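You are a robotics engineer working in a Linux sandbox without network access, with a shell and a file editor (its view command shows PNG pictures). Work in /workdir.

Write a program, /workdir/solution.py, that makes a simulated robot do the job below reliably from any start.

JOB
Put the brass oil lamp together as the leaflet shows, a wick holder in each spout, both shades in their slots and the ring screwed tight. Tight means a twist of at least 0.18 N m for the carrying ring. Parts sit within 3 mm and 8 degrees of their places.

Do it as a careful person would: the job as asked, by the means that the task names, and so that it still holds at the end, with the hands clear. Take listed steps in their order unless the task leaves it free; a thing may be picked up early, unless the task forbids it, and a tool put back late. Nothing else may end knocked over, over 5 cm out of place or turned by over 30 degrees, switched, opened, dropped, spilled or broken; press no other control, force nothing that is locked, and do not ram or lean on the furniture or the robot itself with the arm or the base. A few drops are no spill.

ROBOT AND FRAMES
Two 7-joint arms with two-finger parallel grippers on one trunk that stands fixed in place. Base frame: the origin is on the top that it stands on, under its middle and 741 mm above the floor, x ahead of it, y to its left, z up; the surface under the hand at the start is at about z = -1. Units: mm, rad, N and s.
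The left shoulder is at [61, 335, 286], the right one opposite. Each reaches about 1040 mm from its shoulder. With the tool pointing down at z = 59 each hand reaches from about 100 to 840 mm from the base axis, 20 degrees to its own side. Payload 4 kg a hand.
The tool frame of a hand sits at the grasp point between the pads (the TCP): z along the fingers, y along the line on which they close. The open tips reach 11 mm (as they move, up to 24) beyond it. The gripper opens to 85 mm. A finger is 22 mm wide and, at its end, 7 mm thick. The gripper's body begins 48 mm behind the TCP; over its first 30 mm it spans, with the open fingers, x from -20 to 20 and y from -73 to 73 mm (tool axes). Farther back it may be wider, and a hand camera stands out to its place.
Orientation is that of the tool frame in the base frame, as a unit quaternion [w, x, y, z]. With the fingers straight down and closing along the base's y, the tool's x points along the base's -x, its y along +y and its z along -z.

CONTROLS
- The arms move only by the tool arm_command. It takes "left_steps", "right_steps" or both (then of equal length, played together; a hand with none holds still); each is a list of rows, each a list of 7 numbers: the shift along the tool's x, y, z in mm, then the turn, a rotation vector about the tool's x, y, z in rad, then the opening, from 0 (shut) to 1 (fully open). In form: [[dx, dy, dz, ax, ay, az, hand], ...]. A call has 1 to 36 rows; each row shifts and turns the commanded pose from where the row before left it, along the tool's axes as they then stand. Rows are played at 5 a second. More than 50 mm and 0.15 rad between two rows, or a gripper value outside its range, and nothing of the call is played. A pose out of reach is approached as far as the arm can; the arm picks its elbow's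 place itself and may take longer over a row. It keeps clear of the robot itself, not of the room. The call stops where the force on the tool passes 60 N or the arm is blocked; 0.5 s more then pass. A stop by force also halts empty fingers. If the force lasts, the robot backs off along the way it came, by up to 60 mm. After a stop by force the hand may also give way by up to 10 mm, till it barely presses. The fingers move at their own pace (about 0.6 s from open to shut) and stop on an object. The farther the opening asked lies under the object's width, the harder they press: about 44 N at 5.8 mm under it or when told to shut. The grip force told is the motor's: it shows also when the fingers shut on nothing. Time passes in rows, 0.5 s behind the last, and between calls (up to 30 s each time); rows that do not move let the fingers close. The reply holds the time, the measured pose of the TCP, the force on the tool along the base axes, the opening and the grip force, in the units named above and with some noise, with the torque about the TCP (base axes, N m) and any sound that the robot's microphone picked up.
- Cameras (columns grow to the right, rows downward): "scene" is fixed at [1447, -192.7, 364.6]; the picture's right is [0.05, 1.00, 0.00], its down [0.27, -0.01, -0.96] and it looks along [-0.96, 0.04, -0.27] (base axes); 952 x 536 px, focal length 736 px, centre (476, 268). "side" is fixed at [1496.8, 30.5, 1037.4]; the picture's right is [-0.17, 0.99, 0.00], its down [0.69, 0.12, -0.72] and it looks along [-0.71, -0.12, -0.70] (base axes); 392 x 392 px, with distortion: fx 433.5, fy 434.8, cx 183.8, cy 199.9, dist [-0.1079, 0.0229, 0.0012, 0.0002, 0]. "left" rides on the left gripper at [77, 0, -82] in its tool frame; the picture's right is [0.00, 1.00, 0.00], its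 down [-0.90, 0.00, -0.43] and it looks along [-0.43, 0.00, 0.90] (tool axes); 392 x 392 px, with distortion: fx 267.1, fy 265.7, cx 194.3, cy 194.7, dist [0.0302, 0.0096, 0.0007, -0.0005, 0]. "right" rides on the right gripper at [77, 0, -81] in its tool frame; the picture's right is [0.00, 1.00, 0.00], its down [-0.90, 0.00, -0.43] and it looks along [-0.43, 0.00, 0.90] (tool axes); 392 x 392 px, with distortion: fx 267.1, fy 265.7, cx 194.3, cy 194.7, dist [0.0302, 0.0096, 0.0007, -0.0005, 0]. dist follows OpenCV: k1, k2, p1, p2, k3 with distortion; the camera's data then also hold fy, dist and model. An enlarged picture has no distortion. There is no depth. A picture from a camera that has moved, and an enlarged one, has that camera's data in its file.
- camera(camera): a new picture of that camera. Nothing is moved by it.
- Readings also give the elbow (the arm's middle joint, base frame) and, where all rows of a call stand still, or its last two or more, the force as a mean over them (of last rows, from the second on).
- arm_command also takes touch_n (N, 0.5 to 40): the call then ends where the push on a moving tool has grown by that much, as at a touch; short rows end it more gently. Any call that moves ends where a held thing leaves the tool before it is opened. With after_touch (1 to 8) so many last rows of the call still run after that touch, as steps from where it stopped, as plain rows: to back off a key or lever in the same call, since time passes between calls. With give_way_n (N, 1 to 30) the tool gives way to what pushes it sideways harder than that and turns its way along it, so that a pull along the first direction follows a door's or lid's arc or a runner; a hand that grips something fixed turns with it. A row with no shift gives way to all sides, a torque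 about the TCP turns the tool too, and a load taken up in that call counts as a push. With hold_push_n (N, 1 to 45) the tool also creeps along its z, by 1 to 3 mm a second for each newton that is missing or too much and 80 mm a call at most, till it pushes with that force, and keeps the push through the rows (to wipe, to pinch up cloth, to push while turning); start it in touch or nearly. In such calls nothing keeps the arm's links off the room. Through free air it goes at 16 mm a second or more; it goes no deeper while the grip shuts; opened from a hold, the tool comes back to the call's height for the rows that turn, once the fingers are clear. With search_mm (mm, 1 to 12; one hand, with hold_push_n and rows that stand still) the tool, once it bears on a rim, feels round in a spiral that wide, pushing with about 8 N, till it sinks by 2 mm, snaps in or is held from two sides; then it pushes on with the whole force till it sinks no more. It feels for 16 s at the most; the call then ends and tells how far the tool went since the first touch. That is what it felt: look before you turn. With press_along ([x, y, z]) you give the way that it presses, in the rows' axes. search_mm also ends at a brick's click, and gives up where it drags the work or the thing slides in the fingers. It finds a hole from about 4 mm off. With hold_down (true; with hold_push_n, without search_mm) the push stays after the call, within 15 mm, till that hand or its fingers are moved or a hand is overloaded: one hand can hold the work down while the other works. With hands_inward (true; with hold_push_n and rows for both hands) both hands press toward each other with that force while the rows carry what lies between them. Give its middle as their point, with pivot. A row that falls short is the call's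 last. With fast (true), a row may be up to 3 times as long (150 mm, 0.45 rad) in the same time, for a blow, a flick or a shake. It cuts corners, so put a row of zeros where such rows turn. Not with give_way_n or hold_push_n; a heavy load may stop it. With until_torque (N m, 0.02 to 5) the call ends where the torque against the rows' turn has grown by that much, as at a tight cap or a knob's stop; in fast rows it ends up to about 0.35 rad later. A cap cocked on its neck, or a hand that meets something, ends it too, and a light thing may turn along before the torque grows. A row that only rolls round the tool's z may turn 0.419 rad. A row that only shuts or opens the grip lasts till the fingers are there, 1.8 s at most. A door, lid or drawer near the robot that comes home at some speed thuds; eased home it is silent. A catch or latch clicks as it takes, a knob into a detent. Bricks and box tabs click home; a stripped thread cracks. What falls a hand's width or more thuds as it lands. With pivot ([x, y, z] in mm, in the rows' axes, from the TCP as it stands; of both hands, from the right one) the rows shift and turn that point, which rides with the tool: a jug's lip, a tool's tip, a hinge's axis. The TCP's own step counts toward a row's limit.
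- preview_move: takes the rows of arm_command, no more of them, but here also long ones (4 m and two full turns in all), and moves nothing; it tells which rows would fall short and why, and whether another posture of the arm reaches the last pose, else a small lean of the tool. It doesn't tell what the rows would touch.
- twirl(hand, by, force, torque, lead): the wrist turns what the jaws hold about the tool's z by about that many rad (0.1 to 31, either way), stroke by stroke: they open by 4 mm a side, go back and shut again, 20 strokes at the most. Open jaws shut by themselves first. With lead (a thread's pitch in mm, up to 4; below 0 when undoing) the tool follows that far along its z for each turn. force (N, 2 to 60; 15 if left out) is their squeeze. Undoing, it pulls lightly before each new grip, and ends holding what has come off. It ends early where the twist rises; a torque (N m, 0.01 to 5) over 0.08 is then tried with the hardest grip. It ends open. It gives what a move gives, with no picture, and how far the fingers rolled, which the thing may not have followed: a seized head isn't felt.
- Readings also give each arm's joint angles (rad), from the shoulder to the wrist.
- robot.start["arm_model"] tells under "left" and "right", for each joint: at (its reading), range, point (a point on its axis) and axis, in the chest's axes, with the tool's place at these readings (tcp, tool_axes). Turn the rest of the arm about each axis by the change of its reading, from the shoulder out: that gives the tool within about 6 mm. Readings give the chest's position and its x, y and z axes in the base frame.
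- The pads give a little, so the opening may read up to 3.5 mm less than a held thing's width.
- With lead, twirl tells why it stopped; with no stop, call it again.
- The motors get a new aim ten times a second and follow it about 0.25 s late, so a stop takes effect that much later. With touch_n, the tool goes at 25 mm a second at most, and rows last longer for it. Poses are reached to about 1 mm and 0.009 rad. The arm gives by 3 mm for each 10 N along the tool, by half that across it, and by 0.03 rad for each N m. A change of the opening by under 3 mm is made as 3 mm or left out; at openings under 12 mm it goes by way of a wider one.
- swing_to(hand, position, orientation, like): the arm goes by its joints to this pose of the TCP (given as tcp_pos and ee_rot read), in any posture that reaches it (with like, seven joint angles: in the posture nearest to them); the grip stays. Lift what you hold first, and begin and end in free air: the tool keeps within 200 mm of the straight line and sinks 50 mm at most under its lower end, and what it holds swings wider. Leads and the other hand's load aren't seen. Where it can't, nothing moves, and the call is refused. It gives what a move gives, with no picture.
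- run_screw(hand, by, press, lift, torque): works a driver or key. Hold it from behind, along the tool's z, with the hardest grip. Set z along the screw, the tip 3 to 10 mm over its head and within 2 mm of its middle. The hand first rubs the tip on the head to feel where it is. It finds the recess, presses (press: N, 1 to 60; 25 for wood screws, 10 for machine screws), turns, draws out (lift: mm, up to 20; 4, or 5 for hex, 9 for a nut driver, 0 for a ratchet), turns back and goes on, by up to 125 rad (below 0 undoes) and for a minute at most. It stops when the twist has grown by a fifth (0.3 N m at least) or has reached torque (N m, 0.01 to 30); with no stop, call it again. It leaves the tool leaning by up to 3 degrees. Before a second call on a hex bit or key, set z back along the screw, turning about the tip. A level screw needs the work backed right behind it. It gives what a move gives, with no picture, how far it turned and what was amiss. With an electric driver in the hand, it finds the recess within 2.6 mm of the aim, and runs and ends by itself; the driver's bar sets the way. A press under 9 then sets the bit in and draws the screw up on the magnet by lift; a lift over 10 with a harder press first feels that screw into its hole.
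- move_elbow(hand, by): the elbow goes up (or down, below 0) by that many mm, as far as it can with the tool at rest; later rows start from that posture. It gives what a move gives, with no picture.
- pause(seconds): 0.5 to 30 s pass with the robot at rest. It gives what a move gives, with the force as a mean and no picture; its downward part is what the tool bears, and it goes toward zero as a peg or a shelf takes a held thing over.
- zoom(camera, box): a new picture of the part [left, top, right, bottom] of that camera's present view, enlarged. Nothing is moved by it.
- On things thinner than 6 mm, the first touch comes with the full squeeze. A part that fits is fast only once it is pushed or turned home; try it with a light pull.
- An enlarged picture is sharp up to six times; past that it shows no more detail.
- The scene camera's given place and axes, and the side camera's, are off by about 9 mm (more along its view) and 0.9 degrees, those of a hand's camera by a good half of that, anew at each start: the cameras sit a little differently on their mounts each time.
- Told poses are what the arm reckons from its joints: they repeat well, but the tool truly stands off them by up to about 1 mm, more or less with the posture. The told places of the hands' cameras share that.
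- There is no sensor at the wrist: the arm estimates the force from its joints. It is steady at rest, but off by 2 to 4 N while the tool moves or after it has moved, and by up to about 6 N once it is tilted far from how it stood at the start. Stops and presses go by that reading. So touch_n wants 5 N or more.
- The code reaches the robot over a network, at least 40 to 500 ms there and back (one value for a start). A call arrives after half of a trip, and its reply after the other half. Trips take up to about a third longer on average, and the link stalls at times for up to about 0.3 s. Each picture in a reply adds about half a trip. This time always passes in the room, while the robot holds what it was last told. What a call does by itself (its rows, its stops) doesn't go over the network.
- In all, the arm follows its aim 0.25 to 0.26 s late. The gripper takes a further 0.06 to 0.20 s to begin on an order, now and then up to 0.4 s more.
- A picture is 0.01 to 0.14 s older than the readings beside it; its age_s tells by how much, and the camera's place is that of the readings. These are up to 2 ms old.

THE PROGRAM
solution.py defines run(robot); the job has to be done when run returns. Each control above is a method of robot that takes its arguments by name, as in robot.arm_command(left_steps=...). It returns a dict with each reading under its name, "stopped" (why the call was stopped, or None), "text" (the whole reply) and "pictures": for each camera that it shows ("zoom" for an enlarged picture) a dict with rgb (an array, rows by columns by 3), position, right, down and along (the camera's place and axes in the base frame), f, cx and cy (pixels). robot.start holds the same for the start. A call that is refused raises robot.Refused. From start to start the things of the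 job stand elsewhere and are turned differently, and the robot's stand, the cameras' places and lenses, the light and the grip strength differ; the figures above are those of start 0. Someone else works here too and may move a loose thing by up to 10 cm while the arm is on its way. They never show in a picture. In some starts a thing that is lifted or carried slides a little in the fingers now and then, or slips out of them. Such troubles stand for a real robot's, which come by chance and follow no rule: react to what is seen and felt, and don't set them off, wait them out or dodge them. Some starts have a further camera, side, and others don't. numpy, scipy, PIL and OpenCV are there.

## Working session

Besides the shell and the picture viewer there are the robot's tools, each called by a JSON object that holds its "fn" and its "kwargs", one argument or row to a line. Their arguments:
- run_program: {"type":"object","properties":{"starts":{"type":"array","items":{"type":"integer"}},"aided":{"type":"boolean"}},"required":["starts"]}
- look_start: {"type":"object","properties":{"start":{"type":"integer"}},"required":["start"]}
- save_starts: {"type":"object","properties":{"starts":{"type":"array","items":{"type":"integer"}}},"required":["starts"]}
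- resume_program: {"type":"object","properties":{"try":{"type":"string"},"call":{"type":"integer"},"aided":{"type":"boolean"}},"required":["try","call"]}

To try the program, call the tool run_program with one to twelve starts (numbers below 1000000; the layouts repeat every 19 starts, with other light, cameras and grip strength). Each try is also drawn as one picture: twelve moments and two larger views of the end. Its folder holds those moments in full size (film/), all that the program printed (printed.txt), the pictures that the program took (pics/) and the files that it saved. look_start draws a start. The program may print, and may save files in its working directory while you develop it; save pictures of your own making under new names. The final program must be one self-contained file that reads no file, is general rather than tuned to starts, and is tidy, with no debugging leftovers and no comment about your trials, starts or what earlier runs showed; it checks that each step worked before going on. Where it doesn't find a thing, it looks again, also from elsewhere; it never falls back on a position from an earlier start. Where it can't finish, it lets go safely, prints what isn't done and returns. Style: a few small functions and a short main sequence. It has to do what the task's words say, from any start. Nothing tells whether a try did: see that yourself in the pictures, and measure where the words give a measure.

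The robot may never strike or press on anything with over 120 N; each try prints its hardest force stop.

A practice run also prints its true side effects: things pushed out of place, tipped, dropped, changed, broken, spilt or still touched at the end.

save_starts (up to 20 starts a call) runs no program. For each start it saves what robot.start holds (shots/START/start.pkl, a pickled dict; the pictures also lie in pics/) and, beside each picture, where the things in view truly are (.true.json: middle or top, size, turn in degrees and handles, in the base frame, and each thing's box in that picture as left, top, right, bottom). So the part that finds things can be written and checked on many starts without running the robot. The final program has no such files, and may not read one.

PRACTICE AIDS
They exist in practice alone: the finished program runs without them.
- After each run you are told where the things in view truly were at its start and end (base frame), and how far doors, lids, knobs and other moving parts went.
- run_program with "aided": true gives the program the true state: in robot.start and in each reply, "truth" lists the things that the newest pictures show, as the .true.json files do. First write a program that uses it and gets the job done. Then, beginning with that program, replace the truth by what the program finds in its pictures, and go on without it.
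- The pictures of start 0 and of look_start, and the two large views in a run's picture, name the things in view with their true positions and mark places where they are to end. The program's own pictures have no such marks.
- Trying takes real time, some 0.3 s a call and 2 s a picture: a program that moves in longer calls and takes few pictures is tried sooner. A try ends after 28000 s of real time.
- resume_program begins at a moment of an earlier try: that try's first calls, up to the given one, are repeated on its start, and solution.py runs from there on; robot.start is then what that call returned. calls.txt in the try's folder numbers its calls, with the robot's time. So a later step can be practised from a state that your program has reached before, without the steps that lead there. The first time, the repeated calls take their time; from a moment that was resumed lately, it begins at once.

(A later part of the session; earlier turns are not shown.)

{"fn": "run_program", "kwargs": {
  "starts": [197,200,182,183,185]
}}

```text
start 197: the program ran to its end; ended at 956 s after 730 calls; force stops 0; side effects: none; picture: runs/057_start197/film.png
truly, at the start (base frame, mm): lamp foot middle [535.0, -120.0, 97.0], turned -65.0 degrees; vase turning middle [361.0, -16.0, 13.0], turned -75.0 degrees; ball turning middle [394.0, 64.0, 2.0], turned 101.0 degrees; oil font middle [666.0, -237.0, 10.0], turned -150.0 degrees; wick holder middle [66.0, 40.0, 11.0], turned 30.0 degrees; wick holder middle [222.0, 67.0, 11.0], turned 63.0 degrees; wick holder middle [319.0, 74.0, 11.0], turned 77.0 degrees; wick holder middle [213.0, -52.0, 11.0], turned -129.0 degrees; font cover middle [467.0, 149.0, -1.0], turned 89.0 degrees; shade arm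 middle [578.0, -363.0, -2.0], turned -62.0 degrees; lamp shade middle [253.0, 142.0, 32.0], turned 138.0 degrees; lamp shade middle [199.0, 190.0, 32.0], turned 138.0 degrees; spool turning middle [405.0, -71.0, 12.0], turned 25.0 degrees; wooden collar middle [88.0, 242.0, -2.0], turned -8.0 degrees; carrying ring middle [364.0, 166.0, 0.0], turned -29.0 degrees; oil lamp leaflet middle [415.0, -500.0, 125.0], turned 141.0 degrees
truly, at the end (base frame, mm): lamp foot middle [536.0, -120.0, 97.0], turned -65.0 degrees; vase turning middle [536.0, -121.0, 35.0], turned -81.0 degrees; ball turning middle [536.0, -121.0, 66.0], turned 125.0 degrees; oil font middle [536.0, -120.0, 94.0], turned -67.0 degrees; wick holder middle [478.0, -97.0, 113.0], turned 144.0 degrees; wick holder middle [559.0, -62.0, 113.0], turned 53.0 degrees; wick holder middle [594.0, -143.0, 113.0], turned 87.0 degrees; wick holder middle [513.0, -178.0, 113.0], turned -151.0 degrees; font cover middle [536.0, -121.0, 119.0], turned 98.0 degrees; shade arm middle [536.0, -121.0, 132.0], turned -66.0 degrees; lamp shade middle [507.0, -55.0, 162.0], turned 114.0 degrees; lamp shade middle [566.0, -186.0, 162.0], turned 115.0 degrees; spool turning middle [536.0, -120.0, 158.0], turned 18.0 degrees; wooden collar middle [536.0, -120.0, 184.0], turned -29.0 degrees; carrying ring middle [536.0, -120.0, 217.0], turned -118.0 degrees; oil lamp leaflet middle [415.0, -500.0, 125.0], turned 141.0 degrees
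The lamp is put together.

start 200: the program ran to its end; ended at 1460 s after 949 calls; force stops 0; side effects: none; picture: runs/057_start200/film.png
truly, at the start (base frame, mm): lamp foot middle [405.0, -79.0, 102.0], turned 84.0 degrees; vase turning middle [543.0, -289.0, 18.0], turned 145.0 degrees; ball turning middle [295.0, 26.0, 7.0], turned 114.0 degrees; oil font middle [671.0, -150.0, 15.0], turned 18.0 degrees; wick holder middle [508.0, -219.0, 15.0], turned -2.0 degrees; wick holder middle [352.0, 55.0, 15.0], turned 177.0 degrees; wick holder middle [286.0, -149.0, 15.0], turned -12.0 degrees; wick holder middle [235.0, 200.0, 15.0], turned 43.0 degrees; font cover middle [580.0, -11.0, 4.0], turned 60.0 degrees; shade arm middle [797.0, -222.0, 3.0], turned -103.0 degrees; lamp shade middle [202.0, 67.0, 36.0], turned 125.0 degrees; lamp shade middle [161.0, 126.0, 36.0], turned 125.0 degrees; spool turning middle [394.0, 128.0, 17.0], turned -91.0 degrees; wooden collar middle [250.0, -20.0, 3.0], turned 104.0 degrees; carrying ring middle [64.0, 215.0, 5.0], turned -57.0 degrees; oil lamp leaflet middle [398.0, -426.0, 129.0], turned 155.0 degrees
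truly, at the end (base frame, mm): lamp foot middle [405.0, -78.0, 102.0], turned 84.0 degrees; vase turning middle [404.0, -78.0, 40.0], turned 119.0 degrees; ball turning middle [405.0, -78.0, 71.0], turned 75.0 degrees; oil font middle [405.0, -78.0, 99.0], turned 84.0 degrees; wick holder middle [365.0, -31.0, 117.0], turned 6.0 degrees; wick holder middle [444.0, -127.0, 117.0], turned 171.0 degrees; wick holder middle [453.0, -39.0, 117.0], turned -51.0 degrees; wick holder middle [356.0, -118.0, 117.0], turned 35.0 degrees; font cover middle [405.0, -78.0, 124.0], turned 69.0 degrees; shade arm middle [405.0, -78.0, 137.0], turned -96.0 degrees; lamp shade middle [397.0, -151.0, 166.0], turned 84.0 degrees; lamp shade middle [413.0, -7.0, 166.0], turned 84.0 degrees; spool turning middle [405.0, -79.0, 163.0], turned -96.0 degrees; wooden collar middle [405.0, -79.0, 189.0], turned 98.0 degrees; carrying ring middle [405.0, -78.0, 222.0], turned -159.0 degrees; oil lamp leaflet middle [398.0, -426.0, 129.0], turned 155.0 degrees
Setback: the right hand did not get through.
Setback: the carrying ring is not in the hand.
The lamp is put together.

start 182: the program ran to its end; ended at 1136 s after 807 calls; force stops 0; side effects: none; picture: runs/057_start182/film.png
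truly, at the start (base frame, mm): lamp foot middle [360.0, -185.0, 102.0], turned -44.0 degrees; vase turning middle [521.0, -54.0, 18.0], turned -6.0 degrees; ball turning middle [307.0, 127.0, 7.0], turned -48.0 degrees; oil font middle [568.0, -262.0, 15.0], turned 118.0 degrees; wick holder middle [152.0, 226.0, 16.0], turned 129.0 degrees; wick holder middle [409.0, -41.0, 16.0], turned 172.0 degrees; wick holder middle [232.0, 194.0, 16.0], turned 138.0 degrees; wick holder middle [365.0, 164.0, 16.0], turned 34.0 degrees; font cover middle [622.0, -156.0, 4.0], turned -131.0 degrees; shade arm middle [745.0, -184.0, 3.0], turned 139.0 degrees; lamp shade middle [230.0, 90.0, 37.0], turned 151.0 degrees; lamp shade middle [166.0, 125.0, 37.0], turned 151.0 degrees; spool turning middle [301.0, -39.0, 17.0], turned -33.0 degrees; wooden collar middle [172.0, -174.0, 3.0], turned 138.0 degrees; carrying ring middle [388.0, 97.0, 5.0], turned 2.0 degrees; oil lamp leaflet middle [523.0, -511.0, 130.0], turned 140.0 degrees
truly, at the end (base frame, mm): lamp foot middle [360.0, -186.0, 102.0], turned -44.0 degrees; vase turning middle [359.0, -186.0, 40.0], turned -32.0 degrees; ball turning middle [361.0, -185.0, 71.0], turned 146.0 degrees; oil font middle [360.0, -186.0, 99.0], turned 135.0 degrees; wick holder middle [422.0, -186.0, 118.0], turned 110.0 degrees; wick holder middle [298.0, -186.0, 118.0], turned 170.0 degrees; wick holder middle [359.0, -248.0, 118.0], turned 135.0 degrees; wick holder middle [360.0, -124.0, 118.0], turned 34.0 degrees; font cover middle [360.0, -185.0, 124.0], turned -97.0 degrees; shade arm middle [359.0, -186.0, 137.0], turned 135.0 degrees; lamp shade middle [309.0, -134.0, 167.0], turned 135.0 degrees; lamp shade middle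 [410.0, -237.0, 167.0], turned 135.0 degrees; spool turning middle [360.0, -186.0, 163.0], turned -48.0 degrees; wooden collar middle [360.0, -186.0, 189.0], turned 122.0 degrees; carrying ring middle [360.0, -186.0, 222.0], turned -102.0 degrees; oil lamp leaflet middle [523.0, -511.0, 130.0], turned 140.0 degrees
Setback: the shade arm has slid in the fingers.
The lamp is put together.

start 183: the program ran to its end; ended at 981 s after 759 calls; force stops 0; side effects: none; picture: runs/057_start183/film.png
truly, at the start (base frame, mm): lamp foot middle [429.0, -133.0, 95.0], turned 129.0 degrees; vase turning middle [593.0, -163.0, 11.0], turned -92.0 degrees; ball turning middle [341.0, -39.0, 0.0], turned -130.0 degrees; oil font middle [514.0, -301.0, 8.0], turned 73.0 degrees; wick holder middle [247.0, 158.0, 9.0], turned 153.0 degrees; wick holder middle [262.0, 235.0, 9.0], turned 163.0 degrees; wick holder middle [245.0, -45.0, 9.0], turned -132.0 degrees; wick holder middle [322.0, -101.0, 9.0], turned -42.0 degrees; font cover middle [706.0, -280.0, -3.0], turned 47.0 degrees; shade arm middle [565.0, -411.0, -4.0], turned 43.0 degrees; lamp shade middle [389.0, 80.0, 30.0], turned 131.0 degrees; lamp shade middle [342.0, 134.0, 30.0], turned 131.0 degrees; spool turning middle [345.0, -288.0, 10.0], turned -173.0 degrees; wooden collar middle [124.0, 255.0, -4.0], turned 79.0 degrees; carrying ring middle [177.0, 126.0, -2.0], turned 62.0 degrees; oil lamp leaflet middle [299.0, -520.0, 123.0], turned 133.0 degrees
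truly, at the end (base frame, mm): lamp foot middle [429.0, -134.0, 95.0], turned 129.0 degrees; vase turning middle [428.0, -134.0, 33.0], turned -119.0 degrees; ball turning middle [429.0, -133.0, 64.0], turned -136.0 degrees; oil font middle [429.0, -134.0, 92.0], turned 130.0 degrees; wick holder middle [367.0, -129.0, 111.0], turned 151.0 degrees; wick holder middle [434.0, -72.0, 110.0], turned 176.0 degrees; wick holder middle [424.0, -196.0, 111.0], turned -137.0 degrees; wick holder middle [490.0, -140.0, 111.0], turned -75.0 degrees; font cover middle [428.0, -134.0, 117.0], turned 27.0 degrees; shade arm middle [428.0, -134.0, 130.0], turned 130.0 degrees; lamp shade middle [382.0, -79.0, 159.0], turned 131.0 degrees; lamp shade middle [475.0, -188.0, 159.0], turned 130.0 degrees; spool turning middle [429.0, -134.0, 156.0], turned -177.0 degrees; wooden collar middle [429.0, -134.0, 182.0], turned 59.0 degrees; carrying ring middle [429.0, -134.0, 215.0], turned 78.0 degrees; oil lamp leaflet middle [299.0, -520.0, 123.0], turned 133.0 degrees
The lamp is put together.

start 185: the program ran to its end; ended at 981 s after 760 calls; force stops 0; side effects: none; picture: runs/057_start185/film.png
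truly, at the start (base frame, mm): lamp foot middle [326.0, -198.0, 100.0], turned 120.0 degrees; vase turning middle [366.0, -368.0, 16.0], turned 66.0 degrees; ball turning middle [344.0, -58.0, 5.0], turned -69.0 degrees; oil font middle [460.0, -525.0, 13.0], turned 62.0 degrees; wick holder middle [253.0, -6.0, 13.0], turned -124.0 degrees; wick holder middle [115.0, 227.0, 13.0], turned 77.0 degrees; wick holder middle [272.0, -91.0, 13.0], turned 5.0 degrees; wick holder middle [189.0, -179.0, 13.0], turned -88.0 degrees; font cover middle [445.0, -345.0, 2.0], turned -176.0 degrees; shade arm middle [562.0, -266.0, 1.0], turned 121.0 degrees; lamp shade middle [223.0, 65.0, 34.0], turned 128.0 degrees; lamp shade middle [179.0, 122.0, 34.0], turned 128.0 degrees; spool turning middle [221.0, -246.0, 15.0], turned 24.0 degrees; wooden collar middle [268.0, 106.0, 1.0], turned 23.0 degrees; carrying ring middle [342.0, 27.0, 3.0], turned 9.0 degrees; oil lamp leaflet middle [229.0, -583.0, 128.0], turned 129.0 degrees
truly, at the end (base frame, mm): lamp foot middle [327.0, -198.0, 100.0], turned 119.0 degrees; vase turning middle [328.0, -199.0, 38.0], turned 97.0 degrees; ball turning middle [327.0, -198.0, 69.0], turned -54.0 degrees; oil font middle [327.0, -198.0, 97.0], turned 120.0 degrees; wick holder middle [267.0, -182.0, 115.0], turned -106.0 degrees; wick holder middle [343.0, -138.0, 115.0], turned 108.0 degrees; wick holder middle [388.0, -214.0, 115.0], turned 19.0 degrees; wick holder middle [312.0, -258.0, 115.0], turned -107.0 degrees; font cover middle [327.0, -199.0, 122.0], turned -177.0 degrees; shade arm middle [327.0, -198.0, 135.0], turned 119.0 degrees; lamp shade middle [293.0, -136.0, 164.0], turned 119.0 degrees; lamp shade middle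 [362.0, -262.0, 164.0], turned 119.0 degrees; spool turning middle [327.0, -198.0, 161.0], turned 23.0 degrees; wooden collar middle [327.0, -198.0, 187.0], turned 37.0 degrees; carrying ring middle [327.0, -198.0, 220.0], turned -113.0 degrees; oil lamp leaflet middle [229.0, -583.0, 128.0], turned 129.0 degrees
The lamp is put together.
```

{"fn": "run_program", "kwargs": {
  "starts": [186,188]
}}

```text
start 186: the program ran to its end; ended at 1215 s after 739 calls; force stops 0; side effects: none; picture: runs/058_start186/film.png
truly, at the start (base frame, mm): lamp foot middle [426.0, -154.0, 104.0], turned 142.0 degrees; vase turning middle [840.0, -209.0, 20.0], turned 154.0 degrees; ball turning middle [374.0, -27.0, 9.0], turned 29.0 degrees; oil font middle [601.0, -230.0, 17.0], turned 146.0 degrees; wick holder middle [277.0, -200.0, 18.0], turned 74.0 degrees; wick holder middle [49.0, 197.0, 18.0], turned 160.0 degrees; wick holder middle [161.0, -169.0, 18.0], turned 130.0 degrees; wick holder middle [125.0, -58.0, 18.0], turned -22.0 degrees; font cover middle [635.0, -68.0, 6.0], turned -37.0 degrees; shade arm middle [768.0, -319.0, 5.0], turned -42.0 degrees; lamp shade middle [289.0, 5.0, 39.0], turned 143.0 degrees; lamp shade middle [232.0, 48.0, 39.0], turned 143.0 degrees; spool turning middle [201.0, 166.0, 19.0], turned -18.0 degrees; wooden collar middle [511.0, 59.0, 5.0], turned 104.0 degrees; carrying ring middle [334.0, 114.0, 7.0], turned -133.0 degrees; oil lamp leaflet middle [405.0, -464.0, 132.0], turned 153.0 degrees
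truly, at the end (base frame, mm): lamp foot middle [427.0, -154.0, 104.0], turned 140.0 degrees; vase turning middle [428.0, -155.0, 42.0], turned 126.0 degrees; ball turning middle [428.0, -154.0, 73.0], turned 35.0 degrees; oil font middle [427.0, -154.0, 101.0], turned 141.0 degrees; wick holder middle [421.0, -92.0, 120.0], turned 69.0 degrees; wick holder middle [488.0, -147.0, 120.0], turned -178.0 degrees; wick holder middle [433.0, -216.0, 120.0], turned 117.0 degrees; wick holder middle [366.0, -161.0, 120.0], turned -34.0 degrees; font cover middle [427.0, -154.0, 126.0], turned -30.0 degrees; shade arm middle [427.0, -154.0, 139.0], turned -39.0 degrees; lamp shade middle [482.0, -199.0, 169.0], turned 141.0 degrees; lamp shade middle [372.0, -108.0, 169.0], turned 141.0 degrees; spool turning middle [428.0, -154.0, 165.0], turned -13.0 degrees; wooden collar middle [427.0, -155.0, 191.0], turned 108.0 degrees; carrying ring middle [427.0, -154.0, 224.0], turned 69.0 degrees; oil lamp leaflet middle [405.0, -464.0, 132.0], turned 153.0 degrees
The lamp is put together.

start 188: the program ran to its end; ended at 1007 s after 795 calls; force stops 0; side effects: none; picture: runs/058_start188/film.png
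truly, at the start (base frame, mm): lamp foot middle [270.0, -77.0, 96.0], turned 159.0 degrees; vase turning middle [361.0, -193.0, 12.0], turned -48.0 degrees; ball turning middle [423.0, -155.0, 1.0], turned 62.0 degrees; oil font middle [643.0, -335.0, 9.0], turned 124.0 degrees; wick holder middle [39.0, 229.0, 9.0], turned 168.0 degrees; wick holder middle [413.0, -51.0, 9.0], turned -90.0 degrees; wick holder middle [153.0, 221.0, 9.0], turned 96.0 degrees; wick holder middle [336.0, 182.0, 9.0], turned 4.0 degrees; font cover middle [491.0, -242.0, -2.0], turned 45.0 degrees; shade arm middle [642.0, -120.0, -3.0], turned -6.0 degrees; lamp shade middle [191.0, 111.0, 30.0], turned 136.0 degrees; lamp shade middle [139.0, 161.0, 30.0], turned 136.0 degrees; spool turning middle [485.0, -37.0, 11.0], turned -138.0 degrees; wooden collar middle [152.0, 318.0, -3.0], turned -70.0 degrees; carrying ring middle [291.0, 213.0, -1.0], turned 146.0 degrees; oil lamp leaflet middle [424.0, -469.0, 123.0], turned 146.0 degrees
truly, at the end (base frame, mm): lamp foot middle [270.0, -76.0, 96.0], turned 159.0 degrees; vase turning middle [271.0, -76.0, 34.0], turned -34.0 degrees; ball turning middle [270.0, -78.0, 65.0], turned 70.0 degrees; oil font middle [271.0, -76.0, 93.0], turned 158.0 degrees; wick holder middle [328.0, -53.0, 111.0], turned 178.0 degrees; wick holder middle [213.0, -100.0, 111.0], turned -79.0 degrees; wick holder middle [295.0, -134.0, 111.0], turned 117.0 degrees; wick holder middle [246.0, -19.0, 111.0], turned 9.0 degrees; font cover middle [270.0, -76.0, 118.0], turned 54.0 degrees; shade arm middle [270.0, -76.0, 131.0], turned -21.0 degrees; lamp shade middle [203.0, -50.0, 160.0], turned 159.0 degrees; lamp shade middle [336.0, -102.0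, 160.0], turned 159.0 degrees; spool turning middle [270.0, -76.0, 157.0], turned -144.0 degrees; wooden collar middle [270.0, -77.0, 183.0], turned -61.0 degrees; carrying ring middle [270.0, -76.0, 216.0], turned 98.0 degrees; oil lamp leaflet middle [424.0, -469.0, 123.0], turned 146.0 degrees
The lamp is put together.
```

```bash
cd /workdir && cmp solution.py versions/v32.py && echo same; grep -nE "open\(|pickle|imwrite|truth" solution.py; python -c "
import cv2,glob,numpy as np
fs=sorted(glob.glob('runs/05[78]_*/film.png')); im=[cv2.imread(f)[620:980,:640] for f in fs]; im.append(im[0]*0)
cv2.imwrite('/tmp/end.png',np.vstack([np.hstack(im[i:i+2]) for i in range(0,8,2)]))"
```

```text
same
```

View /tmp/end.png

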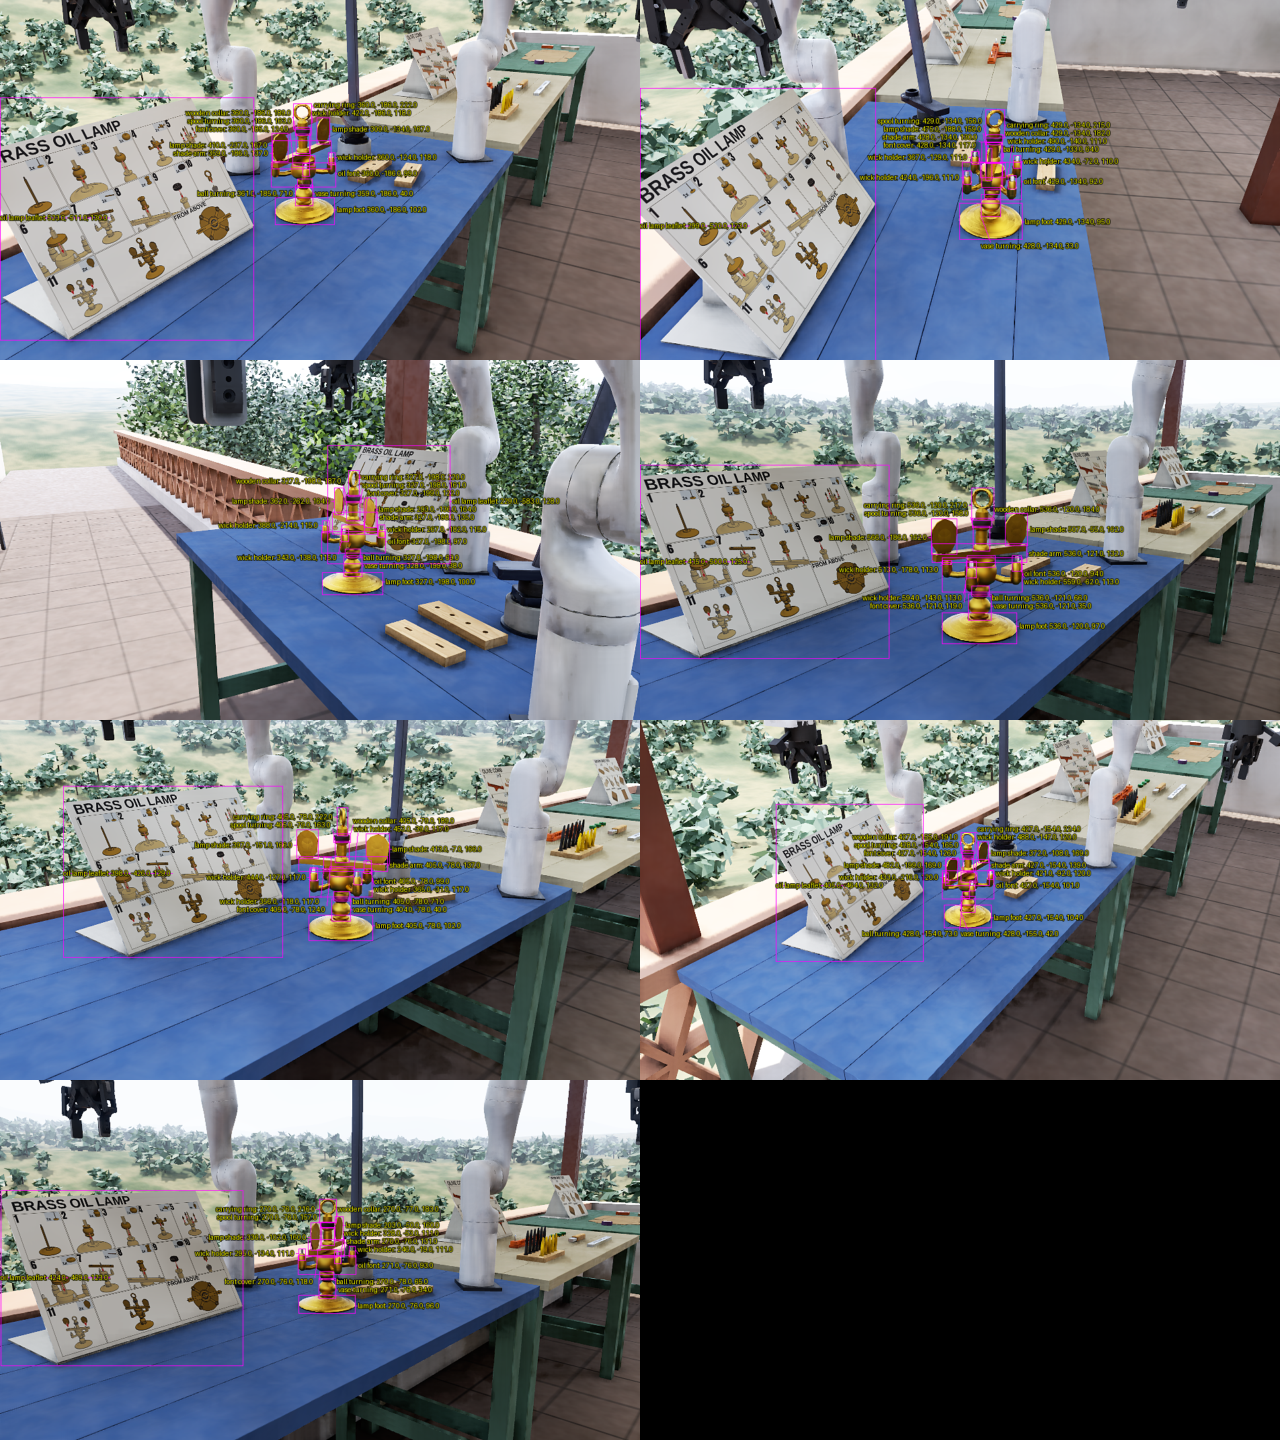

